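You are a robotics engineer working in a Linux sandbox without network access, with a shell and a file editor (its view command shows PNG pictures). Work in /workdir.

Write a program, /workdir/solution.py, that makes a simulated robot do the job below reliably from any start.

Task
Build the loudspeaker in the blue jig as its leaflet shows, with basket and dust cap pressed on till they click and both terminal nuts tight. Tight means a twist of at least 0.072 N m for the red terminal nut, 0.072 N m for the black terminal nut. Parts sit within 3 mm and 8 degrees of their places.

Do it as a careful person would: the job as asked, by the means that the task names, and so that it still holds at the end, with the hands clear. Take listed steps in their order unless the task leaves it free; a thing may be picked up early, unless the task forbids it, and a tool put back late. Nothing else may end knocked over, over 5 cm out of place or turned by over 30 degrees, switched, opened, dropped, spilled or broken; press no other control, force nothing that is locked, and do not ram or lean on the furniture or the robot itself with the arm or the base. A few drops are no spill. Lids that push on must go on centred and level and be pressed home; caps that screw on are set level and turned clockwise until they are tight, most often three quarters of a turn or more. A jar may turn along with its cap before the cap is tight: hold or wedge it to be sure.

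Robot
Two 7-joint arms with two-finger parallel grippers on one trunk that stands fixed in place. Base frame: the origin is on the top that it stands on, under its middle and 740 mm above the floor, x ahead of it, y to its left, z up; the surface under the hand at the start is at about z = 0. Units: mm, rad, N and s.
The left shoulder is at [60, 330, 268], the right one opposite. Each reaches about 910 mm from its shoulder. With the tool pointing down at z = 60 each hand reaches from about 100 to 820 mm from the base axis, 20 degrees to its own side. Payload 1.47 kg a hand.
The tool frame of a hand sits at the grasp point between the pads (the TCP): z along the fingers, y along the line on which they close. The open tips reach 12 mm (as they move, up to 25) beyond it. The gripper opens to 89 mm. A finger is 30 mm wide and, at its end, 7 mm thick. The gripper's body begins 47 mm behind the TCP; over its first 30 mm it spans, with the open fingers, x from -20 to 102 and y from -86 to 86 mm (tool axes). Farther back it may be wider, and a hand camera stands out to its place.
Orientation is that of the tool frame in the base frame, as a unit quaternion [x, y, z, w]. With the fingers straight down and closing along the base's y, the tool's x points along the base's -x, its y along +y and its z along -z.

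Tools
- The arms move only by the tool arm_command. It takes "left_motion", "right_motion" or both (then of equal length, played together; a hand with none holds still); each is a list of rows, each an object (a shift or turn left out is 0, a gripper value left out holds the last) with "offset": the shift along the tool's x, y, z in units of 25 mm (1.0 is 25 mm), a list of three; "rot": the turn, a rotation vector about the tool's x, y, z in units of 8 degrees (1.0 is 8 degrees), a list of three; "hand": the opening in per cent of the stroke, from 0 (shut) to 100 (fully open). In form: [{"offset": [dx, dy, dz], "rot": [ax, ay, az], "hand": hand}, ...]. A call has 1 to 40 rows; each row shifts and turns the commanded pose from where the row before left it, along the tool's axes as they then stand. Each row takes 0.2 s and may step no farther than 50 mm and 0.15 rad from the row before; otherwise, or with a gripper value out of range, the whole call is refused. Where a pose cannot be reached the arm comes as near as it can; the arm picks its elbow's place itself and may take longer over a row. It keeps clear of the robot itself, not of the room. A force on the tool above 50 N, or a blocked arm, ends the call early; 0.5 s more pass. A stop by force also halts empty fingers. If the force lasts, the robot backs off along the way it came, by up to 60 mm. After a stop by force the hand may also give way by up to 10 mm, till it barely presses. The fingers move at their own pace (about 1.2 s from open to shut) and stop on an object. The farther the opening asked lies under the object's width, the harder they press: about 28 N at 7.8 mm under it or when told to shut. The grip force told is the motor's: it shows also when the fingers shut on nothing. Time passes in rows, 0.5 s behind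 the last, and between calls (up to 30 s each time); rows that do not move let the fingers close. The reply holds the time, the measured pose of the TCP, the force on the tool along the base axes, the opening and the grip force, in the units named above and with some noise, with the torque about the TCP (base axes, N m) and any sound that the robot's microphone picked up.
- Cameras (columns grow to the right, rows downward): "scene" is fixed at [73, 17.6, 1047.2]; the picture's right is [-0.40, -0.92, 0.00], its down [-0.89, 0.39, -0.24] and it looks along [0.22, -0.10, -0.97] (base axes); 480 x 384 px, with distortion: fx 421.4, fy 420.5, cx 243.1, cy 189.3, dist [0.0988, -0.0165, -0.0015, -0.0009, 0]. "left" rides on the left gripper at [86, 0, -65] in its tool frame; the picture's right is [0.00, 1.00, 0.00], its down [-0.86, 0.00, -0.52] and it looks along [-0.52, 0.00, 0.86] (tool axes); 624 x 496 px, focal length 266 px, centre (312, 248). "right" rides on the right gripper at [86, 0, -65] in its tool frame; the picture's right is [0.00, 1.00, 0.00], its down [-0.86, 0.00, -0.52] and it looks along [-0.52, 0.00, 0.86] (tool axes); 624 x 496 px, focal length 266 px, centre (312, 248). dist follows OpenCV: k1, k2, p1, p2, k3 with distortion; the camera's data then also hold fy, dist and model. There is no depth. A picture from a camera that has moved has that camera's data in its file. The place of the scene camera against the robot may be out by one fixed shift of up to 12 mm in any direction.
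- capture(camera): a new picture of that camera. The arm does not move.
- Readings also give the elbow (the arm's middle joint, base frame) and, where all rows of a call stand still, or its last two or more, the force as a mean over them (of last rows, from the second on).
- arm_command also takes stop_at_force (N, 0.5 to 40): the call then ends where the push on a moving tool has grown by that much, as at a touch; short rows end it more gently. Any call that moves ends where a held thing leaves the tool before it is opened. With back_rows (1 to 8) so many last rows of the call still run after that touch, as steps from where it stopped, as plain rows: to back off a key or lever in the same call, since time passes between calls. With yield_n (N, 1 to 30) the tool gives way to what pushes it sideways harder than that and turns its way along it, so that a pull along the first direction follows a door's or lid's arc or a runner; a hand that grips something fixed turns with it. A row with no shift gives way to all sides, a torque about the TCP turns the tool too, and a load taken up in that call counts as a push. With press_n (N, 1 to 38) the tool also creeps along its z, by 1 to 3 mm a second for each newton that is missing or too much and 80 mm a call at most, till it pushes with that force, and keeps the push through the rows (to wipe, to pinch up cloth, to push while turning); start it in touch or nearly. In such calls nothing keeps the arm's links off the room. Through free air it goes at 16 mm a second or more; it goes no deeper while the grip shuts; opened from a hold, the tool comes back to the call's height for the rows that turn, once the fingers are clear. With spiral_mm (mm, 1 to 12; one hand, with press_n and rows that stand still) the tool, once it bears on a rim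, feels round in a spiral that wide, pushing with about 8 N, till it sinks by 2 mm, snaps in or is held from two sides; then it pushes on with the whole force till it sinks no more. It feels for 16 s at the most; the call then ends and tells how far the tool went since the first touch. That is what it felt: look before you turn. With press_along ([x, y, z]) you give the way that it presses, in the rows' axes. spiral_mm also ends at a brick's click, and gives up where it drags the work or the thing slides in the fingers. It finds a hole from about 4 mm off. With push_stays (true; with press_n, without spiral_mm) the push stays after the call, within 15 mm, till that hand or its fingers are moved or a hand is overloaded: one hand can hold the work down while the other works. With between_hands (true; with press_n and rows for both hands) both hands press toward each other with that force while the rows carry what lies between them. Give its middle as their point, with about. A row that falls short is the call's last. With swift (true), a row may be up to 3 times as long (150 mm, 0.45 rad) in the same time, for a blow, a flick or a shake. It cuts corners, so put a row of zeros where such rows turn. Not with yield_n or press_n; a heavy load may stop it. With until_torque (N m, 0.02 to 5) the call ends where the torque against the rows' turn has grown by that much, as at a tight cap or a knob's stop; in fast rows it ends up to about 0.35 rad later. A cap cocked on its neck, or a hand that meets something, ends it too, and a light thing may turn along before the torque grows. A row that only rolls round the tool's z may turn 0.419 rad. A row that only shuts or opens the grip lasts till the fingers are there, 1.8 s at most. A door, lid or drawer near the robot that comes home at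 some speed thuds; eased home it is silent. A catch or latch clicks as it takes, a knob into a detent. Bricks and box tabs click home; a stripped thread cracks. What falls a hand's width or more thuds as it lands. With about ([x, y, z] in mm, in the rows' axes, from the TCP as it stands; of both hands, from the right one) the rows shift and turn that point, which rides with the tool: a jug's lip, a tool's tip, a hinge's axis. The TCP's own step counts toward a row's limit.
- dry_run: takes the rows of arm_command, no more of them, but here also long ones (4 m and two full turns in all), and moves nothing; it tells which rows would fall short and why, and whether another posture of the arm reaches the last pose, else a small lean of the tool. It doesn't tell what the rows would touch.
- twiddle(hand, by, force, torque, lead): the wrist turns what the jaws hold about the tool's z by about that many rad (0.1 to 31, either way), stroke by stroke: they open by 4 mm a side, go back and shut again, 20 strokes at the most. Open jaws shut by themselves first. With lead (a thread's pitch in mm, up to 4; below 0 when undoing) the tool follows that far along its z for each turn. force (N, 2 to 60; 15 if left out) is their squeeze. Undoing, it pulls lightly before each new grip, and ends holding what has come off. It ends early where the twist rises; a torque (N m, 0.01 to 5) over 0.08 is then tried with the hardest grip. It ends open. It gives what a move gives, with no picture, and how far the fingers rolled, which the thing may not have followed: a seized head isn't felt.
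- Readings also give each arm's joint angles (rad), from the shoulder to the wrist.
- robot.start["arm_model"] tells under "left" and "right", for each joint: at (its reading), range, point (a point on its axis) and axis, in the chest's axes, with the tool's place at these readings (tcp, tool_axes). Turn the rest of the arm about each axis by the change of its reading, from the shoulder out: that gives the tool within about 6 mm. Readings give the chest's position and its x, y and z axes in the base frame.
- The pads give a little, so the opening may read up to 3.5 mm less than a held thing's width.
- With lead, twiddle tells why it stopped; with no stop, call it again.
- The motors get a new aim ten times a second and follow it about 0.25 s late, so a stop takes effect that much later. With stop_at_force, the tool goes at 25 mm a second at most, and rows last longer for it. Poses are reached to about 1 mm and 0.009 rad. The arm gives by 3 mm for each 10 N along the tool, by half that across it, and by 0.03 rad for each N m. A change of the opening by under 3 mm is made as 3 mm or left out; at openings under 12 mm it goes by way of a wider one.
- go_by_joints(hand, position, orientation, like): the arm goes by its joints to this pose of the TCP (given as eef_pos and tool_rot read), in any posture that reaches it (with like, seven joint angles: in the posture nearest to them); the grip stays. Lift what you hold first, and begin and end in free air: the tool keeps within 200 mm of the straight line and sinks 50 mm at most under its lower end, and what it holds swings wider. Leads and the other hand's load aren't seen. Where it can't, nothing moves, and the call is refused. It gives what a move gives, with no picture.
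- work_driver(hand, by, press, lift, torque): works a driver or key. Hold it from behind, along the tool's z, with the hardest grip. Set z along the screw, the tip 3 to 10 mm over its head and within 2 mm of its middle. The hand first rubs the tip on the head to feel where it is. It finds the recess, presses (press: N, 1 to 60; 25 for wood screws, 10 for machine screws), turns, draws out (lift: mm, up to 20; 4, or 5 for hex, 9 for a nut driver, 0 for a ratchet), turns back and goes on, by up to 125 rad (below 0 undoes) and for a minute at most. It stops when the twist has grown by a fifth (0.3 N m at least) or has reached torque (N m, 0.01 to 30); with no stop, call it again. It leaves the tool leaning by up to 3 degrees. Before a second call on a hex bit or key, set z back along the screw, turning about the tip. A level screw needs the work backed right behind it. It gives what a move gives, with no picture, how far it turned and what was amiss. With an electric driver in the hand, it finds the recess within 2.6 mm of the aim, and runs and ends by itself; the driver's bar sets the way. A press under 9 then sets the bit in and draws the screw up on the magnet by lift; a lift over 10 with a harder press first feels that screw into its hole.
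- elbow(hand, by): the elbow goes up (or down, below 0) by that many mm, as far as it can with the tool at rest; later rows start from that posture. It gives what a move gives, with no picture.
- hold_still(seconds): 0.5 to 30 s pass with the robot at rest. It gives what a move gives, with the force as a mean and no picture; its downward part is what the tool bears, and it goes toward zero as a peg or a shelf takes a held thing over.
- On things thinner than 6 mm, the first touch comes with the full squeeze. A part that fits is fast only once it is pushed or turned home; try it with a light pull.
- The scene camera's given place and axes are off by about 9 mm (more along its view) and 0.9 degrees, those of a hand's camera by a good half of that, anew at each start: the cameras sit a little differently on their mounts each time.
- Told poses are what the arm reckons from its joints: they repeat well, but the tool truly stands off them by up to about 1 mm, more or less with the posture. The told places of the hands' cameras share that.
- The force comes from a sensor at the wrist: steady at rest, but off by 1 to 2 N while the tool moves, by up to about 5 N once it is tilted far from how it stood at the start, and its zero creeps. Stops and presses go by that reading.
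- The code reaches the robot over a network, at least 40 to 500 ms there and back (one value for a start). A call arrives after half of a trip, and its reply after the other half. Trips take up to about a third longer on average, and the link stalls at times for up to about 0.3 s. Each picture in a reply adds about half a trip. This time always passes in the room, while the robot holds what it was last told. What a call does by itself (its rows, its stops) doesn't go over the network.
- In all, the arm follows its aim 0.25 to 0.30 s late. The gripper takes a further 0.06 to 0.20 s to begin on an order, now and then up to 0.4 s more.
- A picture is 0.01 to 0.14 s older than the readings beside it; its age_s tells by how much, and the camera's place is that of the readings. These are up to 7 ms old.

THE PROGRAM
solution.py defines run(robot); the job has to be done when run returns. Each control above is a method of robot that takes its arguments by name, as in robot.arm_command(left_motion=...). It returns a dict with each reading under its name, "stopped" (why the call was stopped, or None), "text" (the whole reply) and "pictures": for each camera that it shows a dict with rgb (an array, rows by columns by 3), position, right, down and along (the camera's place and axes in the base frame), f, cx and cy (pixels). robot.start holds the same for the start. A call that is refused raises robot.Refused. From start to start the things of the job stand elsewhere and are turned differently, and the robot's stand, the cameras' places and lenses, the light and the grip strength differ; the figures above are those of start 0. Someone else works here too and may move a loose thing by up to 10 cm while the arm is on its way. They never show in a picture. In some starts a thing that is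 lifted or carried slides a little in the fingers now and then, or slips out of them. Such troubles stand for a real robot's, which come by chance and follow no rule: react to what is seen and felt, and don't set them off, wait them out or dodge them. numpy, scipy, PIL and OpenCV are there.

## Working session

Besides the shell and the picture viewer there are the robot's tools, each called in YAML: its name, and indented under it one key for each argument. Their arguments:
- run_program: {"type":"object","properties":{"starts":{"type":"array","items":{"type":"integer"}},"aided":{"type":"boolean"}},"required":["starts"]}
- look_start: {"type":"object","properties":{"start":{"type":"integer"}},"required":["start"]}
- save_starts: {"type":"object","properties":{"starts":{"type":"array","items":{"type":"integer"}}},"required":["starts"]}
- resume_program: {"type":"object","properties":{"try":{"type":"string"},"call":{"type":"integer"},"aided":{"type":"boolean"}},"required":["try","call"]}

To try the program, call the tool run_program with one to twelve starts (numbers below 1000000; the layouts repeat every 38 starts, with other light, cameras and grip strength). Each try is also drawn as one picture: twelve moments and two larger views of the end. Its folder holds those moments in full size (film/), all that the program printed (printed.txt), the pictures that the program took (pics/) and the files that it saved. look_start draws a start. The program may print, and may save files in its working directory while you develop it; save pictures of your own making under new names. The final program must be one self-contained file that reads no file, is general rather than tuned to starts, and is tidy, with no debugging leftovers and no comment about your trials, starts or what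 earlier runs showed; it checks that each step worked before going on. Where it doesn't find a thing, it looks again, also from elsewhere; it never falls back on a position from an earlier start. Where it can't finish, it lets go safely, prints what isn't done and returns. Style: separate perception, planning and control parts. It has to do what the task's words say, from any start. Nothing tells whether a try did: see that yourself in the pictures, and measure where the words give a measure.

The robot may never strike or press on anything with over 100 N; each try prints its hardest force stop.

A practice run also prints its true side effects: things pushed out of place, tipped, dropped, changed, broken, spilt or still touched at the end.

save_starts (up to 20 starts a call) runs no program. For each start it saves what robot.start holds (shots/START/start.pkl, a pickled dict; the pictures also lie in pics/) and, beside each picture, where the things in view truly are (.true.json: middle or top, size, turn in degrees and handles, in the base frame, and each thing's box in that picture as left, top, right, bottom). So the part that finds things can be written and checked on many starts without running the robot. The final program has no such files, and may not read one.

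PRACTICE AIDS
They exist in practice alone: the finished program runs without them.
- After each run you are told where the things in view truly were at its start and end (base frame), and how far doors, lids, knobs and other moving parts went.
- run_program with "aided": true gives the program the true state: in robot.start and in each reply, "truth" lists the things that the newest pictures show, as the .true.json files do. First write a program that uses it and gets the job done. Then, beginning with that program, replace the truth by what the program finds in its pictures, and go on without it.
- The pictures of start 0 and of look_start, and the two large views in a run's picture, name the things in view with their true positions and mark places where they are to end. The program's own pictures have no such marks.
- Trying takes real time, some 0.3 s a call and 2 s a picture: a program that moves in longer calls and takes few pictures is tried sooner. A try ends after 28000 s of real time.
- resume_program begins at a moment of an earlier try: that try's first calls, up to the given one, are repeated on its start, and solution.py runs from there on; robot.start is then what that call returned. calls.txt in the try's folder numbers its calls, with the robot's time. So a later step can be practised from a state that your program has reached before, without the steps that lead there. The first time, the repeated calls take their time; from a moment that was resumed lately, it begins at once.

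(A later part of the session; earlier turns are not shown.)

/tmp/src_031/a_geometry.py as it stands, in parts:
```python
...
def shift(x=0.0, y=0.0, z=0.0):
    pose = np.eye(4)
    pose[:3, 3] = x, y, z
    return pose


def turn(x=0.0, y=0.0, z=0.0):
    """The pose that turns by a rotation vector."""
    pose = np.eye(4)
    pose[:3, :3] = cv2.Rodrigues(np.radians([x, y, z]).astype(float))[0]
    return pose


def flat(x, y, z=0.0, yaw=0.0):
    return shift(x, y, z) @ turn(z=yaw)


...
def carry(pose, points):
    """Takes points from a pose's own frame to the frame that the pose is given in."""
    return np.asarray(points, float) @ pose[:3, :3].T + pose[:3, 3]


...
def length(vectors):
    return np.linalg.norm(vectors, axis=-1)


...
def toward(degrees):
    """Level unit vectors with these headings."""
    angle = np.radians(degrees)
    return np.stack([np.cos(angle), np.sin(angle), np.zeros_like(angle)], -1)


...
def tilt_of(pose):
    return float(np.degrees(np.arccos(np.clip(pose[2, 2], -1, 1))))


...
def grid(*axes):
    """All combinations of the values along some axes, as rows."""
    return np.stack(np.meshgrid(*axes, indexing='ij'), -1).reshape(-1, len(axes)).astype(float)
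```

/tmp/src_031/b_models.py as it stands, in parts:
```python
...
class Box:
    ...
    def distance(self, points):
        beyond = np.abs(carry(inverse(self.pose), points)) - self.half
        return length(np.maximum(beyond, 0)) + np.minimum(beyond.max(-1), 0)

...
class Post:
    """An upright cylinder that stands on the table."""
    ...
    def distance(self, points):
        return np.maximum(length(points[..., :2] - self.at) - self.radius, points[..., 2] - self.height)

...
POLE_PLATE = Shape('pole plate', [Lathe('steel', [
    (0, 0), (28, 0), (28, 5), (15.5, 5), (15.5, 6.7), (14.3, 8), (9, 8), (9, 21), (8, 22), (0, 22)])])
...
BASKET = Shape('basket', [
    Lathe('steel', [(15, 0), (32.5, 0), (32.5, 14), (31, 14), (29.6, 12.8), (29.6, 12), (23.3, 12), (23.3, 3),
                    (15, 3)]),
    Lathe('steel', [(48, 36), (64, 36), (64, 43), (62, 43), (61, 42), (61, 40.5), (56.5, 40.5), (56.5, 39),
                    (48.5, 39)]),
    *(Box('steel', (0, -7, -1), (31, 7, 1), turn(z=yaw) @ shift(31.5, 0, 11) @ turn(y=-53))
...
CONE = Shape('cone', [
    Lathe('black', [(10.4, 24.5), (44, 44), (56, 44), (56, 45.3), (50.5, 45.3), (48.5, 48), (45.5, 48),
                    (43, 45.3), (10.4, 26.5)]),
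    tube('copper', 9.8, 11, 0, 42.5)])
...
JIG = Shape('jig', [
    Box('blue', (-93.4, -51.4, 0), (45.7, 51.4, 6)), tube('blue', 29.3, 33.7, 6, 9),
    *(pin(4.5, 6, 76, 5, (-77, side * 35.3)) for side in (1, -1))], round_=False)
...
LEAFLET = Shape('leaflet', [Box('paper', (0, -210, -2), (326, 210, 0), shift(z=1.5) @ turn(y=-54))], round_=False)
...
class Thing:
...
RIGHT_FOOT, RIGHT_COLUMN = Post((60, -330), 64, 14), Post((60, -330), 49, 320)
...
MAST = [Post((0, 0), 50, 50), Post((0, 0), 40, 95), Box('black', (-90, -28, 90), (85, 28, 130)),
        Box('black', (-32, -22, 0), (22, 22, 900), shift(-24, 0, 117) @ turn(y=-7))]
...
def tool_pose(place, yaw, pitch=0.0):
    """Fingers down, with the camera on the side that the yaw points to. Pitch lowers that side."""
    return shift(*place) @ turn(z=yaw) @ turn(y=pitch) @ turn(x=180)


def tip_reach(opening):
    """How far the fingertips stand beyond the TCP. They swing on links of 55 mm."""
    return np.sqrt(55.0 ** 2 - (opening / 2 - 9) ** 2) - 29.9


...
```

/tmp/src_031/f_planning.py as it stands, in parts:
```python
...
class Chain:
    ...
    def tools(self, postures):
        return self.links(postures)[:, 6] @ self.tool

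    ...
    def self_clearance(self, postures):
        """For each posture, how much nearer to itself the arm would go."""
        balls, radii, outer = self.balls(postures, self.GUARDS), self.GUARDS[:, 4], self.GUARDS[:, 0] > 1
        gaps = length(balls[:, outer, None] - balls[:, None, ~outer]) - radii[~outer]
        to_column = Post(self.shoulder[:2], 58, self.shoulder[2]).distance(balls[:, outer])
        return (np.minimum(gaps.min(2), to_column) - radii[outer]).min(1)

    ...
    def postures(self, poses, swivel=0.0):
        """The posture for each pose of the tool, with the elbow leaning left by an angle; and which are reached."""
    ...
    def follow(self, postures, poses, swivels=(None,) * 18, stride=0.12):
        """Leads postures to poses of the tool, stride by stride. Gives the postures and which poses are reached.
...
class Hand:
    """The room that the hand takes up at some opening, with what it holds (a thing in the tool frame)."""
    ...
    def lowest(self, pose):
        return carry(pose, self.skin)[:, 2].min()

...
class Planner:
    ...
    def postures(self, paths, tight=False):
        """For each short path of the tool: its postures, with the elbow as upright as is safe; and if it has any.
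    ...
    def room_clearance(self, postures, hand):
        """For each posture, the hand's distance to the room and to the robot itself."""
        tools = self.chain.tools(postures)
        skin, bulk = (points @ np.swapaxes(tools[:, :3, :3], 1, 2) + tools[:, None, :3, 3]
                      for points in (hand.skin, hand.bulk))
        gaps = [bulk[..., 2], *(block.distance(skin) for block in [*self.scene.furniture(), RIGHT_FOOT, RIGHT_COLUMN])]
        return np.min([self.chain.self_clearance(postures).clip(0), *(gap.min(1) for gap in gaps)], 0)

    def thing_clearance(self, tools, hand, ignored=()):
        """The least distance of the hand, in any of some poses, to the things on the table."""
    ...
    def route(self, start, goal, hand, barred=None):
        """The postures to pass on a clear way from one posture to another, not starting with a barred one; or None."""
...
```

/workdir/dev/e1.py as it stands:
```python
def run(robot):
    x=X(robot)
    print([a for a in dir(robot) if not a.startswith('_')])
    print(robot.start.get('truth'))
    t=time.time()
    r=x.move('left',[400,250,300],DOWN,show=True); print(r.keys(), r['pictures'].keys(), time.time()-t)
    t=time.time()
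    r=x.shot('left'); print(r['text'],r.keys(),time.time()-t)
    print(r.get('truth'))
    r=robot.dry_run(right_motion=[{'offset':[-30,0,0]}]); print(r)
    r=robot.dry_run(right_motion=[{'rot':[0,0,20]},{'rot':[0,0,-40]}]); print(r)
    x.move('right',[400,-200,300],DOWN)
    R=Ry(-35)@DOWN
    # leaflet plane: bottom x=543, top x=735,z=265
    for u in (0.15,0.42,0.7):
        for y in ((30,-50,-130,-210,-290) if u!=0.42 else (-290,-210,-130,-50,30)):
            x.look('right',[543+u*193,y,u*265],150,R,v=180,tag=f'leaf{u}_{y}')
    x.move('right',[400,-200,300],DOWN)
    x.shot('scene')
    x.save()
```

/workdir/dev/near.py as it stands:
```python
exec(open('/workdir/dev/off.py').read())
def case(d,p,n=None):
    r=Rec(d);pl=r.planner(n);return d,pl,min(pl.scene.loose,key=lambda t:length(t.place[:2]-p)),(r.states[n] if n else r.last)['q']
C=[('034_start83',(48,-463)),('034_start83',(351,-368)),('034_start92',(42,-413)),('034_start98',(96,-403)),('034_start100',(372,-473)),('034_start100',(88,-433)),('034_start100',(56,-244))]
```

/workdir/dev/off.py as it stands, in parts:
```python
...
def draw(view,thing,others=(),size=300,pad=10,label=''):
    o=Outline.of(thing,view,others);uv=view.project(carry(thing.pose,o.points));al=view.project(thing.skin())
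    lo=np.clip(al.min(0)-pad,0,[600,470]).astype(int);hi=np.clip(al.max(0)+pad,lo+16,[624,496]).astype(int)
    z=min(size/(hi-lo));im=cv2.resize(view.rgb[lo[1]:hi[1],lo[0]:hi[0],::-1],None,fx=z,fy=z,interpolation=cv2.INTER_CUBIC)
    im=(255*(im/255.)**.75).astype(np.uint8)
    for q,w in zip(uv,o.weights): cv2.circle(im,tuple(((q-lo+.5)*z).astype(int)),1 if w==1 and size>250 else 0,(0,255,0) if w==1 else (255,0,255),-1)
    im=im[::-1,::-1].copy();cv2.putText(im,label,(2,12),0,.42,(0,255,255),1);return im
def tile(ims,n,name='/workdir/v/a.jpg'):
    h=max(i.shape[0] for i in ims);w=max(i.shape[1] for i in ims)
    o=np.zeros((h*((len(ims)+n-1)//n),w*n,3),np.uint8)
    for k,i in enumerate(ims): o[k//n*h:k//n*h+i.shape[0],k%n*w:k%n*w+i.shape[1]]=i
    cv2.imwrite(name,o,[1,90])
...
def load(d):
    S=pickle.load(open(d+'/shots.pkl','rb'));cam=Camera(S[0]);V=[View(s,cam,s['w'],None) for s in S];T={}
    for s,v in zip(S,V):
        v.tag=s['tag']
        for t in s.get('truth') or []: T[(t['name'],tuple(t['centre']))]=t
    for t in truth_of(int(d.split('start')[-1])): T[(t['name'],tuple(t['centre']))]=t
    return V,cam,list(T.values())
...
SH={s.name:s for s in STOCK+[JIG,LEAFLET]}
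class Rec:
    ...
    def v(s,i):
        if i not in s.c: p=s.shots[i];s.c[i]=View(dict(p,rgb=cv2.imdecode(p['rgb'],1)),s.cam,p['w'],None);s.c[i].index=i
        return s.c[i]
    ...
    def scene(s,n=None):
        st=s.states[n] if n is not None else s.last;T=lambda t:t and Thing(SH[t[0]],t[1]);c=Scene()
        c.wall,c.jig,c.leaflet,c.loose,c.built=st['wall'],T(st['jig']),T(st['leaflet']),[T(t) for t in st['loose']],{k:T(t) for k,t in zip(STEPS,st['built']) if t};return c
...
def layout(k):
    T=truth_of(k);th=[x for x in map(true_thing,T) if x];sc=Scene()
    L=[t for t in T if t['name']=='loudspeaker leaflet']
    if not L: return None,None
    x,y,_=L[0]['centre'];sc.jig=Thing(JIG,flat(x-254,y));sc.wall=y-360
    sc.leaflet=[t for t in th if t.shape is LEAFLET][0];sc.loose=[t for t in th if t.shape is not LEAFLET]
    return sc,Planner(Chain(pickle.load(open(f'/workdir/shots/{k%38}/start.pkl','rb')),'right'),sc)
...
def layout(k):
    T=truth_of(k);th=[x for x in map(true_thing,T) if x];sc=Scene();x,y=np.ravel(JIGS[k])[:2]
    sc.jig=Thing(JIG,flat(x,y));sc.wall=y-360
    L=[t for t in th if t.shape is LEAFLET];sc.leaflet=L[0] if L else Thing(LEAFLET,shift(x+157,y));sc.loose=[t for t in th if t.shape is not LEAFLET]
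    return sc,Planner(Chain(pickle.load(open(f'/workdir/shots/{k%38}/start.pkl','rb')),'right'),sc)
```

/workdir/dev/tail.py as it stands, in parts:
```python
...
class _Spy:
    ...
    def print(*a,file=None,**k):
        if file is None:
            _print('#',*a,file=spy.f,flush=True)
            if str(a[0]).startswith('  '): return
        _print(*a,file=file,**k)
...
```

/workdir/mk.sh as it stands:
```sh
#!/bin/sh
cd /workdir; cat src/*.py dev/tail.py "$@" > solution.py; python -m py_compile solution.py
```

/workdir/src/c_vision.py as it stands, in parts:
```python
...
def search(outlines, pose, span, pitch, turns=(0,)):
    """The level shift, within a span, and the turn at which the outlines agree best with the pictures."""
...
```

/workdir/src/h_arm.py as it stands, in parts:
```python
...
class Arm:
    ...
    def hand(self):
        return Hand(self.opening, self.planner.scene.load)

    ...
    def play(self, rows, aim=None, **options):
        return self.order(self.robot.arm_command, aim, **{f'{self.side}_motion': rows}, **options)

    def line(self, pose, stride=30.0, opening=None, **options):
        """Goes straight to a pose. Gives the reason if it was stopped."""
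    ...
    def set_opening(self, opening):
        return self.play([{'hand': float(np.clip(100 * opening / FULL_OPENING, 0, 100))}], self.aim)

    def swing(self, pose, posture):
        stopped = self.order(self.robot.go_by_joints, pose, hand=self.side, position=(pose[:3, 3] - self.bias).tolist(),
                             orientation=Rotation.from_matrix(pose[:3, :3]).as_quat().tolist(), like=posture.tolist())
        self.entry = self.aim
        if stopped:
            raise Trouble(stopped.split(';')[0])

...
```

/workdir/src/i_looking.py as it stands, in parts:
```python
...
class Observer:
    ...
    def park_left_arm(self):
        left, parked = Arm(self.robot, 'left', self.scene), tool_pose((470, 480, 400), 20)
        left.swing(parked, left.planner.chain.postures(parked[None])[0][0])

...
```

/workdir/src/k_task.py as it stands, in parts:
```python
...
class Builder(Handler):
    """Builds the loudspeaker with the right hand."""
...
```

```bash
cd /workdir && cat dev/selfd.py | head -30; head -c 1500 dev/selffit2.py; grep -l dry_run dev/*.py; cat > /tmp/g.py <<'E'
exec(open('/workdir/dev/near.py').read())
d,pl,t,q=case(*C[3]);pl.scene.wall=-1500
ch=pl.chain
def detail(P):
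    balls, radii, outer = ch.balls(P[None], ch.GUARDS)[0], ch.GUARDS[:, 4], ch.GUARDS[:, 0] > 1
    gaps = length(balls[outer, None] - balls[None, ~outer]) - radii[~outer]
    col = Post(ch.shoulder[:2], 58, ch.shoulder[2]).distance(balls[outer])
    g=np.c_[gaps,col]-radii[outer,None];i,j=np.unravel_index(g.argmin(),g.shape);return int(i+8),int(j)
for r in (72,82,95,110):
  print('r',r)
  for lean in (10,20,30,40,50,60,70):
    H=Hand(0);L=[];keys=[]
    for az in range(-90,91,30):
        for spin in range(0,360,30):
            p=turn(z=az)@turn(y=lean)@tool_pose((0,0,0),spin)
            tip=carry(p,(0,0,tip_reach(0)));low=carry(p, grid((-15, 15), (-7, 7), [tip_reach(0)]))[:,2].min()
            L.append(shift(60+r-tip[0],-330-tip[1],3-low)@p);keys.append((az,spin))
    L=np.array(L);best=[]
    for sw in (0,30,60,-30,-60,85,-85):
        P,ok=ch.postures(L,sw);s=ch.self_clearance(P);rc=pl.room_clearance(P,H);s=np.where(ok&((rc>1)|(s<=0)&(rc==0)),s,-99)
        i=s.argmax();best.append((round(s[i],1),sw,keys[i],detail(P[i]),int((s>1).sum())))
    print('  lean',lean,*sorted(best)[-1],'| sw0',*best[0])
print(ch.low,ch.high)
E
time python3 /tmp/g.py
```

```text
exec(open('/workdir/dev/off.py').read())
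sc,pl=layout(19);ch=pl.chain
D=[d for f in sorted(glob.glob('runs/02[67]*/self.pkl')) for d in pickle.load(open(f,'rb'))]
B=np.array([d[2] for d in D if d[0]=='moved' and 'would meet' in d[3]]+[[-0.243,-0.487,1.295,2.866,0.89,0.616,3.03],[-1.375,-0.209,1.306,2.873,-0.099,1.152,2.84],[-0.202,-0.475,-0.044,3.075,-0.312,1.105,-0.251],[-0.236,-0.478,-0.002,3.081,-0.293,1.096,2.876]])
F=np.array([d[1] for d in D]+[d[2] for d in D if d[0]=='moved' and 'would meet' not in d[3]])
R=[d for d in D if d[0]=='refused']
exec(open('/workdir/dev/selfd.py').read())
for d in D:
    if 'stopped' in d[3]: print(d[2],re.findall('right_(?:eef_pos|contact_force|torque).*',d[3]),d[3][:150])
def mast(Q):
    b=ch.balls(Q);sk=np.array([carry(t,Hand(24).skin) for t in ch.tools(Q)])
    return np.minimum(np.min([(m.distance(b)-ch.ball_radii).min(1) for m in MAST],0)-10,np.min([m.distance(sk).min(1) for m in MAST],0)-4)
m=mast(B);near=ch.tools(B)[:,1,3]>-170;print('mast',np.percentile(m[near],[0,25,50,75,90,95,100]))
B=B[~near&(m>-12)];RQ=np.array([d[2] for d in R])
Z=ch.links(np.zeros((1,7)))[0];T0=ch.tools(np.zeros((1,7)))[0]
HB=[(0,0,-150,42),(0,22,-105,38),(0,-22,-105,38),(0,40,-55,25),(0,-40,-55,25),(90,0,-80,22),(-35,0,-100,28),(0,22,-15,20),(0,-22,-15,20),(0,0,15,22)]
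balls=np.vstack([[(0,0,0,-230,60),(0,0,0,-170,60),(0,0,0,-110,60),(0,0,0,-50,60)],ch.BALLS[[0,1,2,3,11,12,13,14,15]],[(6,*(carry(T0,h[:3])-ch.shoulder),h[3]) for h in HB]]);L=balls[:,0].astype(int);n=len(L)
def frames(Q): return (ch.links(Q)@np.array([inverse(z) for z in Z])@shift(*ch.shoulder))[:,L]
I,J=np.nonzero((L[:,None]>=4)&(L<2))
def gaps(x,Fr):
    b=balls[:,1:]+x[:4*n].reshape(n,4);e=x[4*n:];c=np.einsum('nbij,bj->nbi',Fr[...,:3,:3],b[:,:3])+Fr[...,:3,3];r=b[:,3]
    return np.concatenate([length(c[:,I]-c[:,J])-r[I]-r[J],Post((60,-330),55+e[0],268).distance(c[:,L>3])-r[L>3]],1)
FB,FF,FR=frames(B),frames(F),frames(RQ)
def fit(sel,sp,sr):
    sig=np.r_[np.c_[sp*np.ones((n,3)),np.full(n,sr)].ravel(),10];x=np.zeros(len(sig))
    fodev/e1.py
dev/e3.py
r 72
  lean 10 -99.0 85 (-90, 0) (8, 6) 0 | sw0 -99.0 0 (-90, 0) (11, 4) 0
  lean 20 -99.0 85 (-90, 0) (8, 6) 0 | sw0 -99.0 0 (-90, 0) (9, 4) 0
  lean 30 -14.7 -30 (0, 0) (22, 0) 0 | sw0 -99.0 0 (-90, 0) (16, 1) 0
  lean 40 -11.3 0 (0, 0) (22, 0) 0 | sw0 -11.3 0 (0, 0) (22, 0) 0
  lean 50 -10.0 0 (-30, 210) (22, 0) 0 | sw0 -10.0 0 (-30, 210) (22, 0) 0
  lean 60 -9.2 -30 (0, 180) (22, 0) 0 | sw0 -10.0 0 (-30, 210) (22, 0) 0
  lean 70 -99.0 85 (-90, 0) (20, 0) 0 | sw0 -99.0 0 (-90, 0) (20, 0) 0
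r 82
  lean 10 -99.0 85 (-90, 0) (8, 5) 0 | sw0 -99.0 0 (-90, 0) (9, 4) 0
  lean 20 -99.0 85 (-90, 0) (8, 6) 0 | sw0 -99.0 0 (-90, 0) (9, 4) 0
  lean 30 -2.5 0 (0, 0) (22, 0) 0 | sw0 -2.5 0 (0, 0) (22, 0) 0
  lean 40 -1.7 0 (0, 0) (22, 0) 0 | sw0 -1.7 0 (0, 0) (22, 0) 0
  lean 50 -0.4 0 (-30, 210) (22, 0) 0 | sw0 -0.4 0 (-30, 210) (22, 0) 0
  lean 60 -0.4 0 (-30, 210) (22, 0) 0 | sw0 -0.4 0 (-30, 210) (22, 0) 0
  lean 70 -99.0 85 (-90, 0) (20, 0) 0 | sw0 -99.0 0 (-90, 0) (20, 0) 0
r 95
  lean 10 -99.0 85 (-90, 0) (8, 6) 0 | sw0 -99.0 0 (-90, 0) (9, 4) 0
  lean 20 6.4 -85 (-30, 30) (22, 0) 4 | sw0 -99.0 0 (-90, 0) (9, 4) 0
  lean 30 10.1 0 (0, 0) (22, 0) 18 | sw0 10.1 0 (0, 0) (22, 0) 18
  lean 40 10.9 0 (0, 0) (22, 0) 38 | sw0 10.9 0 (0, 0) (22, 0) 38
  lean 50 12.1 0 (-30, 210) (22, 0) 23 | sw0 12.1 0 (-30, 210) (22, 0) 23
  lean 60 13.3 -30 (0, 180) (22, 0) 8 | sw0 12.1 0 (-30, 210) (22, 0) 8
  lean 70 -99.0 85 (-90, 0) (16, 0) 0 | sw0 -99.0 0 (-90, 0) (20, 0) 0
r 110
  lean 10 -99.0 85 (-90, 0) (8, 6) 0 | sw0 -99.0 0 (-90, 0) (9, 4) 0
  lean 20 20.3 -85 (-30, 30) (22, 0) 24 | sw0 -99.0 0 (-90, 0) (9, 4) 0
  lean 30 24.7 0 (0, 0) (22, 0) 51 | sw0 24.7 0 (0, 0) (22, 0) 51
  lean 40 25.6 0 (0, 0) (22, 0) 61 | sw0 25.6 0 (0, 0) (22, 0) 61
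  lean 50 26.7 0 (-30, 210) (22, 0) 36 | sw0 26.7 0 (-30, 210) (22, 0) 36
  lean 60 28.1 -30 (0, 180) (22, 0) 13 | sw0 26.7 0 (-30, 210) (22, 0) 10
  lean 70 -99.0 85 (-90, 0) (16, 0) 0 | sw0 -99.0 0 (-90, 0) (16, 0) 0
[-3.02 -1.99 -3.02 -0.02 -3.02 -1.63 -3.02] [3.02 2.03 3.02 3.13 3.02 3.08 3.02]
real	0m8.990s
user	0m8.936s
sys	0m0.172s
```

```bash
cd /workdir && grep -n dry_run dev/e1.py dev/e3.py | cut -c1-250; grep -rh -i -A3 "dry" runs/00*/printed.txt | head -12 | cut -c1-500; cat dev/x3.py | head -40; grep -h -m1 "would meet" runs/034_start98/log.txt | cut -c250-900; cat > /tmp/g.py <<'E'
exec(open('/workdir/dev/near.py').read())
ims=[]
for d,name in (('034_start98','black nut'),('034_start92','gasket segment'),('034_start100','cone')):
    R=Rec(d);N=[n for n in R.notes if n[1]==name and n[0]=='locate'][-1]
    for i in N[3]: ims.append(draw(R.v(i),Thing(SH[name],N[2]),(),400,70,d))
    print([ (n,p[:3,3].round(),round(tilt_of(p))) for n,p in R.last['loose']])
tile(ims,4)
E
python3 /tmp/g.py
```

```text
dev/e1.py:10:    r=robot.dry_run(right_motion=[{'offset':[-30,0,0]}]); print(r)
dev/e1.py:11:    r=robot.dry_run(right_motion=[{'rot':[0,0,20]},{'rot':[0,0,-40]}]); print(r)
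dev/e3.py:41:        r=robot.dry_run(right_motion=longrows(p0,R0,P))['text']


def experiment(robot):
    b=Builder(robot);b.park_left_arm();arm=b.arm;pl=b.planner;b.scene.wall=-790;b.scene.leaflet=Thing(LEAFLET,shift(530,-435))
    b.scene.jig=Thing(JIG,shift(385,-435));b.scene.loose=[Thing(BASKET,flat(384,-100,0,179)),Thing(POLE_PLATE,shift(253,-250)),Thing(CONE,shift(328,-693,10))]
    rnd=np.random.default_rng(int(abs(robot.start['right_eef_pos'][0]*10+robot.start['right_eef_pos'][1]*7))+int(robot.start['pictures']['right']['rgb'].sum()%1000));data=[];arm.set_opening(24);hand=Hand(24)
    while len(data)<170:
        P=np.array([tool_pose(rnd.uniform((0,-540,70),(300,20,170)),rnd.uniform(0,360),rnd.uniform(-55,45)*(rnd.random()<.8)) for _ in range(20)])
        Q,ok=pl.chain.postures(P,rnd.choice([0,0,15,30,45,45,60,60,-20]))
        ok&=(pl.link_clearance(Q)>0)&(pl.room_clearance(Q,hand)>12)&np.array([hand.lowest(p)>40 and pl.thing_clearance([p],hand)>20 for p in P])
        if not ok.any(): continue
        p,q=P[ok][0],Q[ok][0];q0=arm.posture
        route=pl.route(q0,q,hand)
        if not route or min(hand.lowest(t) for a,c in zip([q0]+route,route) for t in pl.chain.tools(np.linspace(a,c,12)))<30: continue
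        try:
            for stop,post in zip(pl.chain.tools(np.array(route)),route):
                q0=arm.posture;arm.swing(stop,post)
        except Trouble as t:
            data.append(('refused',q0,post,str(t)));continue
        q1=arm.posture;tgt=RIGHT_COLUMN.at if p[1,3]<-200+100*rnd.random() else np.zeros(2);d=tgt-p[:2,3]
        arm.line(shift(*unit(d)*min(length(d),200),-rnd.random()*(hand.lowest(p)-32))@arm.aim,12,stop_at_force=12)
        data.append(('moved',q1,arm.posture,arm.reply['text'],q))
        arm.aim=arm.pose;arm.line(p)
        arm.aim=arm.pose
    _pk.dump(data,open('self.pkl','wb'))
["right hand out of reach, approached as far as the arm can: row 3 (row 3: the arm would meet the robot's body; short by 5.0 mm and 0.0 rad)", "right joints allow a turn about the tool's z of: [0.873, 0.0]"]
[('cone', array([ 368., -426.,   -0.]), 0), ('spider', array([ 249., -289.,   -0.]), 0), ('cone stand', array([ 491., -479.,    0.]), 0), ('gasket segment', array([ 413., -304.,    0.]), 0), ('gasket segment', array([ 221., -381.,    0.]), 0), ('gasket segment', array([ 489., -232.,    0.]), 0), ('dust cap', array([ 613., -524.,    0.]), 0), ('gasket segment', array([ 160., -316.,    0.]), 0), ('black nut', array([  97., -403.,    0.]), 0)]
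[('cone stand', array([ 491., -479.,    0.]), 0), ('gasket segment', array([  43., -418.,   -0.]), 0)]
[('dust cap', array([435., -56.,   1.]), 0), ('cone stand', array([ 441., -430.,    0.]), 0), ('gasket segment', array([  56., -251.,    0.]), 0), ('gasket segment', array([ 168., -243.,    0.]), 0), ('gasket segment', array([ 451., -201.,    0.]), 0), ('gasket segment', array([  87., -428.,    0.]), 0), ('cone', array([590., 368., -21.]), 30)]
```

View /workdir/v/a.jpg

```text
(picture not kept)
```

```bash
cd /workdir && grep -rh "fall short\|would" runs/00[1-4]*/printed.txt | head -4 | cut -c1-600; cat > dev/x5.py <<'E'


def experiment(robot):
    b=Builder(robot);b.park_left_arm();arm=b.arm;pl=b.planner;b.scene.wall=-790;b.scene.leaflet=Thing(LEAFLET,shift(530,-435))
    b.scene.jig=Thing(JIG,shift(385,-435));b.scene.loose=[Thing(BASKET,flat(384,-100,0,179)),Thing(POLE_PLATE,shift(253,-250)),Thing(CONE,shift(328,-693,10))]
    rnd=np.random.default_rng(int(robot.start['pictures']['right']['rgb'].sum()%1000));data=[];t0=_time.time()
    while len(data)<700:
        op=rnd.choice([0,0,16,25,34,60]);hand=Hand(op);side=rnd.uniform(-125,110);lean=rnd.uniform(18,62)
        p=turn(z=side+rnd.uniform(-75,75))@turn(y=lean)@tool_pose((0,0,0),rnd.uniform(0,360))
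        p=shift(*np.r_[RIGHT_COLUMN.at,0]+150*toward(side)-carry(p,(0,0,tip_reach(op))))@p;p=shift(z=45-hand.lowest(p))@p
        low=shift(z=-43)@p
        if carry(low,(0,0,tip_reach(op)))[2]>22: continue
        Q,ok=pl.postures([[p,low]])
        if not ok[0] or pl.room_clearance(Q[0,:1],hand)[0]<12 or pl.thing_clearance([p],hand)<20: continue
        q=Q[0,0];q0=arm.posture;route=pl.route(q0,q,Hand(60))
        if not route or min(Hand(60).lowest(t) for a,c in zip([q0]+route,route) for t in pl.chain.tools(np.linspace(a,c,12)))<22: continue
        try:
            arm.set_opening(op)
            for stop,post in zip(pl.chain.tools(np.array(route)),route): arm.swing(stop,post)
        except Trouble as t: continue
        arm.play([{}]);here=arm.pose
        for k in range(6):
            down=np.array([0,0,-43+(k>2)*rnd.uniform(0,25)]);go=-toward(side+rnd.uniform(-22,22))
            rows=[{'offset':(down@here[:3,:3]/25).tolist()},{'offset':(25*go@here[:3,:3]/25).tolist()}]+[{'offset':(2*go@here[:3,:3]/25).tolist()}]*38
            r=robot.r.dry_run(right_motion=rows)
            data.append((arm.posture,here,arm.opening,down,go,{k:v for k,v in r.items() if k!='pictures'}))
            if len(data)<3: print(str(data[-1][-1])[:700])
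        arm.line(shift(z=60)@arm.aim)
    _pk.dump(data,open('near.pkl','wb'))
E
./mk.sh dev/x5.py
```

```text
{'stopped': None, 'text': 'right hand would fall short: row 1 (row 1: joint 7 at its end (1 is at the shoulder); short by 423.0 mm and 0.0 rad; no clear posture reaches the last pose from here)', 'right hand would fall short': 'row 1 (row 1: joint 7 at its end (1 is at the shoulder); short by 423.0 mm and 0.0 rad; no clear posture reaches the last pose from here)', 'truth': [{'name': 'pole plate', 'centre': [240.0, 29.0, 11.0], 'size': [56.0, 56.0, 22.0], 'yaw': 51.0, 'tilt': 0, 'foot_top_z': [0.0, 22.0]}, {'name': 'copper ring', 'centre': [498.0, -86.0, 3.0], 'size': [26.0, 26.0, 6.0], 'yaw':
{'stopped': None, 'text': "right hand would fall short: row 1, 2 (row 1: the arm would meet the robot's body; short by 0.0 mm and 1.292 rad; another posture of the arm reaches the last pose)", 'right hand would fall short': "row 1, 2 (row 1: the arm would meet the robot's body; short by 0.0 mm and 1.292 rad; another posture of the arm reaches the last pose)", 'truth': [{'name': 'pole plate', 'centre': [240.0, 29.0, 11.0], 'size': [56.0, 56.0, 22.0], 'yaw': 51.0, 'tilt': 0, 'foot_top_z': [0.0, 22.0]}, {'name': 'copper ring', 'centre': [498.0, -86.0, 3.0], 'size': [26.0, 26.0, 6.0], 'yaw': 72.0,
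```

run_program:
  starts: [19]
  aided: true

```text
start 19: the program ran to its end; ended at 1030 s after 1303 calls; force stops 0; side effects: none; picture: runs/035_start19/film.png
truly, at the start (base frame, mm): pole plate middle [476.0, -373.0, 11.0], turned 129.0 degrees; copper ring middle [242.0, -185.0, 3.0], turned -52.0 degrees; ring magnet middle [200.0, -287.0, 6.0], turned -158.0 degrees; red terminal collar middle [479.0, -541.0, 4.0], turned -93.0 degrees; black terminal collar middle [378.0, -642.0, 4.0], turned -137.0 degrees; yellow spider middle [358.0, -581.0, 4.0], turned 6.0 degrees; speaker cone middle [162.0, -557.0, 24.0], turned -118.0 degrees; gasket segment middle [377.0, -704.0, 5.0], turned -15.0 degrees; gasket segment middle [267.0, -720.0, 5.0], turned 84.0 degrees; gasket segment middle [163.0, -455.0, 5.0], turned 145.0 degrees; gasket segment middle [193.0, -719.0, 5.0], turned 115.0 degrees; speaker basket middle [417.0, -108.0, 29.0], turned 87.0 degrees; red terminal nut middle [361.0, -256.0, 6.0], turned -157.0 degrees; black terminal nut middle [289.0, -274.0, 6.0], turned -113.0 degrees; dust cap middle [379.0, -320.0, 7.0], turned -151.0 degrees; dome tweeter middle [430.0, 15.0, 14.0], turned -90.0 degrees
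truly, at the end (base frame, mm): pole plate middle [476.0, -373.0, 11.0], turned 129.0 degrees; copper ring middle [242.0, -185.0, 3.0], turned -52.0 degrees; ring magnet middle [200.0, -287.0, 6.0], turned -158.0 degrees; top plate middle [121.0, -150.0, 6.0], turned -24.0 degrees; red terminal collar middle [479.0, -541.0, 4.0], turned -93.0 degrees; yellow spider middle [358.0, -581.0, 4.0], turned 6.0 degrees; speaker cone middle [162.0, -557.0, 24.0], turned -118.0 degrees; gasket segment middle [377.0, -704.0, 5.0], turned -15.0 degrees; gasket segment middle [267.0, -720.0, 5.0], turned 84.0 degrees; gasket segment middle [163.0, -455.0, 5.0], turned 145.0 degrees; gasket segment middle [193.0, -719.0, 5.0], turned 115.0 degrees; speaker basket middle [417.0, -108.0, 29.0], turned 87.0 degrees; red terminal nut middle [361.0, -256.0, 6.0], turned -157.0 degrees; black terminal nut middle [289.0, -274.0, 6.0], turned -113.0 degrees; dust cap middle [379.0, -320.0, 7.0], turned -151.0 degrees; orange washer middle [250.0, 5.0, 3.0], turned -90.0 degrees
{'stopped': None, 'text': 'every row is in reach', 'every row is in reach': '', 'truth': [{'name': 'pole plate', 'centre': [476.0, -373.0, 11.0], 'size': [56.0, 56.0, 22.0], 'yaw': 129.0, 'tilt': 0, 'foot_top_z': [0.0, 22.0]}, {'name': 'copper ring', 'centre': [242.0, -185.0, 3.0], 'size': [26.0, 26.0, 6.0], 'yaw': -52.0, 'tilt': 0, 'foot_top_z': [0.0, 6.0]}, {'name': 'ring magnet', 'centre': [200.0, -287.0, 6.0], 'size': [58.0, 58.0, 12.0], 'yaw': -158.0, 'tilt': 0, 'foot_top_z': [0.0, 12.0]}, {'name': 'red terminal collar', 'centre': [479.0, -541.0, 4.0], 'size': [15.0, 15.0, 8.0], 'yaw': -93.0, 'tilt': 0, 'foot_top_z': [0.0, 8.0]}, {'name': 'black terminal collar', 'centre': [378.0, -642.
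{'stopped': None, 'text': 'every row is in reach', 'every row is in reach': '', 'truth': [{'name': 'pole plate', 'centre': [476.0, -373.0, 11.0], 'size': [56.0, 56.0, 22.0], 'yaw': 129.0, 'tilt': 0, 'foot_top_z': [0.0, 22.0]}, {'name': 'copper ring', 'centre': [242.0, -185.0, 3.0], 'size': [26.0, 26.0, 6.0], 'yaw': -52.0, 'tilt': 0, 'foot_top_z': [0.0, 6.0]}, {'name': 'ring magnet', 'centre': [200.0, -287.0, 6.0], 'size': [58.0, 58.0, 12.0], 'yaw': -158.0, 'tilt': 0, 'foot_top_z': [0.0, 12.0]}, {'name': 'red terminal collar', 'centre': [479.0, -541.0, 4.0], 'size': [15.0, 15.0, 8.0], 'yaw': -93.0, 'tilt': 0, 'foot_top_z': [0.0, 8.0]}, {'name': 'black terminal collar', 'centre': [378.0, -642.
cpu 15
```

```bash
cd /workdir && cat > dev/neard.py <<'E'
exec(open('/workdir/dev/off.py').read())
sc,pl=layout(19);ch=pl.chain
D=pickle.load(open('/workdir/runs/035_start19/near.pkl','rb'))
Q=np.array([d[0] for d in D]);H=np.array([d[1] for d in D]);OP=np.array([d[2] for d in D]);TX=[d[5]['text'] for d in D]
first=np.array([int(m[1]) if (m:=re.search(r'short: row (\d+)',t)) else 41 for t in TX]);body=np.array(['body' in t for t in TX])
short=np.array([float(m[1]) if (m:=re.search(r'short by ([\d.]+)',t)) else 0 for t in TX])
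P1=np.array([shift(*d[3])@d[1] for d in D]);dist=25+2*(np.minimum(first,40)-2)-np.where(first<41,np.maximum(short,1),0)
P2=np.array([shift(*d[4]*s)@p for d,p,s in zip(D,P1,dist)])
Q1,_=ch.follow(Q,P1);Q2,ok=ch.follow(Q1,P2)
E
cat > /tmp/g.py <<'E'
exec(open('/workdir/dev/neard.py').read())
print(Counter(re.sub(r'row [\d, ]+|[\d.]+','',t)[:110] for t in TX).most_common(6));print(Counter(short[body&(first>2)]))
print([t[:200] for t in TX if 'body' in t][:2])
def detail(P):
    balls, radii, outer = ch.balls(P[None], ch.GUARDS)[0], ch.GUARDS[:, 4], ch.GUARDS[:, 0] > 1
    gaps = length(balls[outer, None] - balls[None, ~outer]) - radii[~outer]
    col = Post(ch.shoulder[:2], 58, ch.shoulder[2]).distance(balls[outer])
    g=np.c_[gaps,col]-radii[outer,None];i,j=np.unravel_index(g.argmin(),g.shape);return int(i+8),int(j)
s=ch.self_clearance(Q2);G={}
for i in np.flatnonzero(ok&(first>2)): G.setdefault(detail(Q2[i]),[]).append(i)
for k,v in sorted(G.items()):
    v=np.array(v);b=v[body[v]];f=v[first[v]==41]
    if len(v)>8: print(k,len(b),np.percentile(s[b],[0,25,50,75,100]).round() if len(b) else '',len(f),np.percentile(s[f],[0,25,50]).round() if len(f) else '')
tipr=np.array([length(carry(p,grid((-15,15),(-o/2-7,o/2+7),[tip_reach(o)]))[:,:2]-RIGHT_COLUMN.at).min() for p,o in zip(P2,OP)])
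print(np.sort(tipr[ok&(first>2)])[:200:8].round())
E
python3 /tmp/g.py
```

```text
[('every row is in reach', 684), ("right hand would fall short: (: the arm would meet the robot's body; short by  mm and  rad; no clear posture r", 16), ('right hand would fall short: (: joint  at its end ( is at the shoulder); short by  mm and  rad; no clear postu', 1), ('right hand would fall short: (: joint ,  at its end ( is at the shoulder); short by  mm and  rad; no clear pos', 1)]
Counter({np.float64(3.0): 1})
["right hand would fall short: row 2 (row 2: the arm would meet the robot's body; short by 21.0 mm and 0.0 rad; no clear posture reaches the last pose from here)", "right hand would fall short: row 2 (row 2: the arm would meet the robot's body; short by 20.0 mm and 0.0 rad; no clear posture reaches the last pose from here)"]
(18, 2) 0  17 [-50. -43. -40.]
(20, 0) 0  88 [-61. -43. -38.]
(22, 0) 0  173 [-53. -41. -36.]
[14. 27. 29. 29. 31. 31. 33. 34. 35. 35. 36. 36. 37. 38. 38. 39. 39. 40. 41. 42. 43. 43. 44. 44. 45.]
```

```bash
cd /workdir && cat > dev/selffit3.py <<'E'
exec(open('/workdir/dev/neard.py').read())
from scipy.optimize import least_squares
free=ok&(first==41)
F2=np.vstack([Q2[free],(Q1[free]+Q2[free])/2,Q[::6]]);B2=Q2[ok&body&(first>1)]
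exec(open('/workdir/dev/selfd.py').read())
def mast(Q):
    b=ch.balls(Q,ch.BALLS);sk=np.array([carry(t,Hand(24).skin) for t in ch.tools(Q)])
    return np.minimum(np.min([(m.distance(b)-ch.BALLS[:,4]).min(1) for m in MAST],0)-10,np.min([m.distance(sk).min(1) for m in MAST],0)-4)
B=np.vstack([B,B2,[[-1.262,-0.548,0.44,3.056,0.168,1.108,-0.272]]])
m=mast(B);near=ch.tools(B)[:,1,3]>-170;print(len(B),len(B2));B=B[~near&(m>-12)];print(len(B))
FF=np.vstack([F,F2])
def pairs(G,Qs):
    b=ch.balls(Qs,G);o=G[:,0]>1;return (length(b[:,o,None]-b[:,None,~o])-G[~o,4]-G[o,4][:,None])
if __name__=='__main__':
    G0=ch.GUARDS
    g=pairs(G0,B);print(Counter(tuple(int(x) for x in np.add(np.unravel_index(x.argmin(),x.shape),(8,0))) for x in g).most_common())
    print('B',np.percentile(g.min((1,2)),[0,5,25,50,75,95,100]))
    g=pairs(G0,FF);print(g.min(0).round().astype(int))
E
python3 dev/selffit3.py
```

```text
505 12
325
[((18, 5), 27), ((11, 4), 23), ((22, 1), 21), ((16, 4), 16), ((16, 3), 15), ((17, 4), 15), ((19, 5), 14), ((8, 6), 14), ((17, 3), 12), ((19, 4), 12), ((18, 2), 12), ((18, 4), 11), ((17, 5), 11), ((20, 1), 9), ((18, 3), 9), ((17, 2), 8), ((20, 2), 8), ((20, 3), 8), ((22, 2), 6), ((22, 3), 6), ((13, 4), 5), ((16, 2), 5), ((14, 4), 5), ((22, 0), 5), ((21, 4), 4), ((16, 5), 4), ((22, 5), 4), ((9, 5), 4), ((20, 0), 4), ((14, 5), 3), ((20, 5), 3), ((11, 5), 3), ((20, 4), 2), ((15, 5), 2), ((15, 4), 2), ((18, 6), 2), ((9, 4), 2), ((16, 1), 2), ((22, 4), 1), ((21, 3), 1), ((10, 4), 1), ((19, 3), 1), ((21, 1), 1), ((8, 5), 1), ((17, 1), 1)]
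B [-14.84  -3.89  -1.15   0.05   2.04   7.19  10.92]
[[125  98  54  50  23 -12 -29 -18]
 [160 132  86  64   3 -32 -35  18]
 [132 100  49  29   3 -18   2  72]
 [123  90  46  28  -1  -9   8  76]
 [127 105  59  39  15  46  47  71]
 [ 43  27  27  26  -2  15  53 122]
 [ -1  -9  -3  13  10   6  38 110]
 [  0 -13  -2  13  10   1  42 102]
 [-31 -39 -24   4  -4   1  41 117]
 [-41 -44 -25   2   0  -3  39  94]
 [  5 -24 -50 -40   9  -6  24  71]
 [ 18   1  -7  -3   1   0  32  95]
 [-61 -40   8  11  14  21  45 101]
 [-48 -44   1  22  23  13  39 100]
 [-53 -36  24  15  34  11  34  94]]
```

```bash
cd /workdir && python3 - <<'E'
s=open('dev/x5.py').read()
s=s.replace("{'offset':(25*go@here[:3,:3]/25).tolist()}]+[{'offset':(2*go@here[:3,:3]/25).tolist()}]*38","{'offset':(110*go@here[:3,:3]/25).tolist()}]").replace("{k:v for k,v in r.items() if k!='pictures'}","{'text':r['text']}").replace("if len(data)<3: print(str(data[-1][-1])[:700])","pass")
open('dev/x5.py','w').write(s)
E
./mk.sh dev/x5.py
```

```text
(no output)
```

run_program:
  starts: [19]
  aided: true

```text
start 19: the program ran to its end; ended at 1028 s after 1303 calls; force stops 0; side effects: none; picture: runs/036_start19/film.png
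truly, at the start (base frame, mm): pole plate middle [476.0, -373.0, 11.0], turned 129.0 degrees; copper ring middle [242.0, -185.0, 3.0], turned -52.0 degrees; ring magnet middle [200.0, -287.0, 6.0], turned -158.0 degrees; red terminal collar middle [479.0, -541.0, 4.0], turned -93.0 degrees; black terminal collar middle [378.0, -642.0, 4.0], turned -137.0 degrees; yellow spider middle [358.0, -581.0, 4.0], turned 6.0 degrees; speaker cone middle [162.0, -557.0, 24.0], turned -118.0 degrees; gasket segment middle [377.0, -704.0, 5.0], turned -15.0 degrees; gasket segment middle [267.0, -720.0, 5.0], turned 84.0 degrees; gasket segment middle [163.0, -455.0, 5.0], turned 145.0 degrees; gasket segment middle [193.0, -719.0, 5.0], turned 115.0 degrees; speaker basket middle [417.0, -108.0, 29.0], turned 87.0 degrees; red terminal nut middle [361.0, -256.0, 6.0], turned -157.0 degrees; black terminal nut middle [289.0, -274.0, 6.0], turned -113.0 degrees; dust cap middle [379.0, -320.0, 7.0], turned -151.0 degrees; dome tweeter middle [430.0, 15.0, 14.0], turned -90.0 degrees
truly, at the end (base frame, mm): pole plate middle [476.0, -373.0, 11.0], turned 129.0 degrees; copper ring middle [242.0, -185.0, 3.0], turned -52.0 degrees; ring magnet middle [200.0, -287.0, 6.0], turned -158.0 degrees; top plate middle [121.0, -150.0, 6.0], turned -24.0 degrees; red terminal collar middle [479.0, -541.0, 4.0], turned -93.0 degrees; yellow spider middle [358.0, -581.0, 4.0], turned 6.0 degrees; speaker cone middle [162.0, -557.0, 24.0], turned -118.0 degrees; gasket segment middle [377.0, -704.0, 5.0], turned -15.0 degrees; gasket segment middle [267.0, -720.0, 5.0], turned 84.0 degrees; gasket segment middle [163.0, -455.0, 5.0], turned 145.0 degrees; gasket segment middle [193.0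, -719.0, 5.0], turned 115.0 degrees; speaker basket middle [417.0, -108.0, 29.0], turned 87.0 degrees; red terminal nut middle [361.0, -256.0, 6.0], turned -157.0 degrees; black terminal nut middle [289.0, -274.0, 6.0], turned -113.0 degrees; dust cap middle [379.0, -320.0, 7.0], turned -151.0 degrees; orange washer middle [250.0, 5.0, 3.0], turned -90.0 degrees
cpu 17
```

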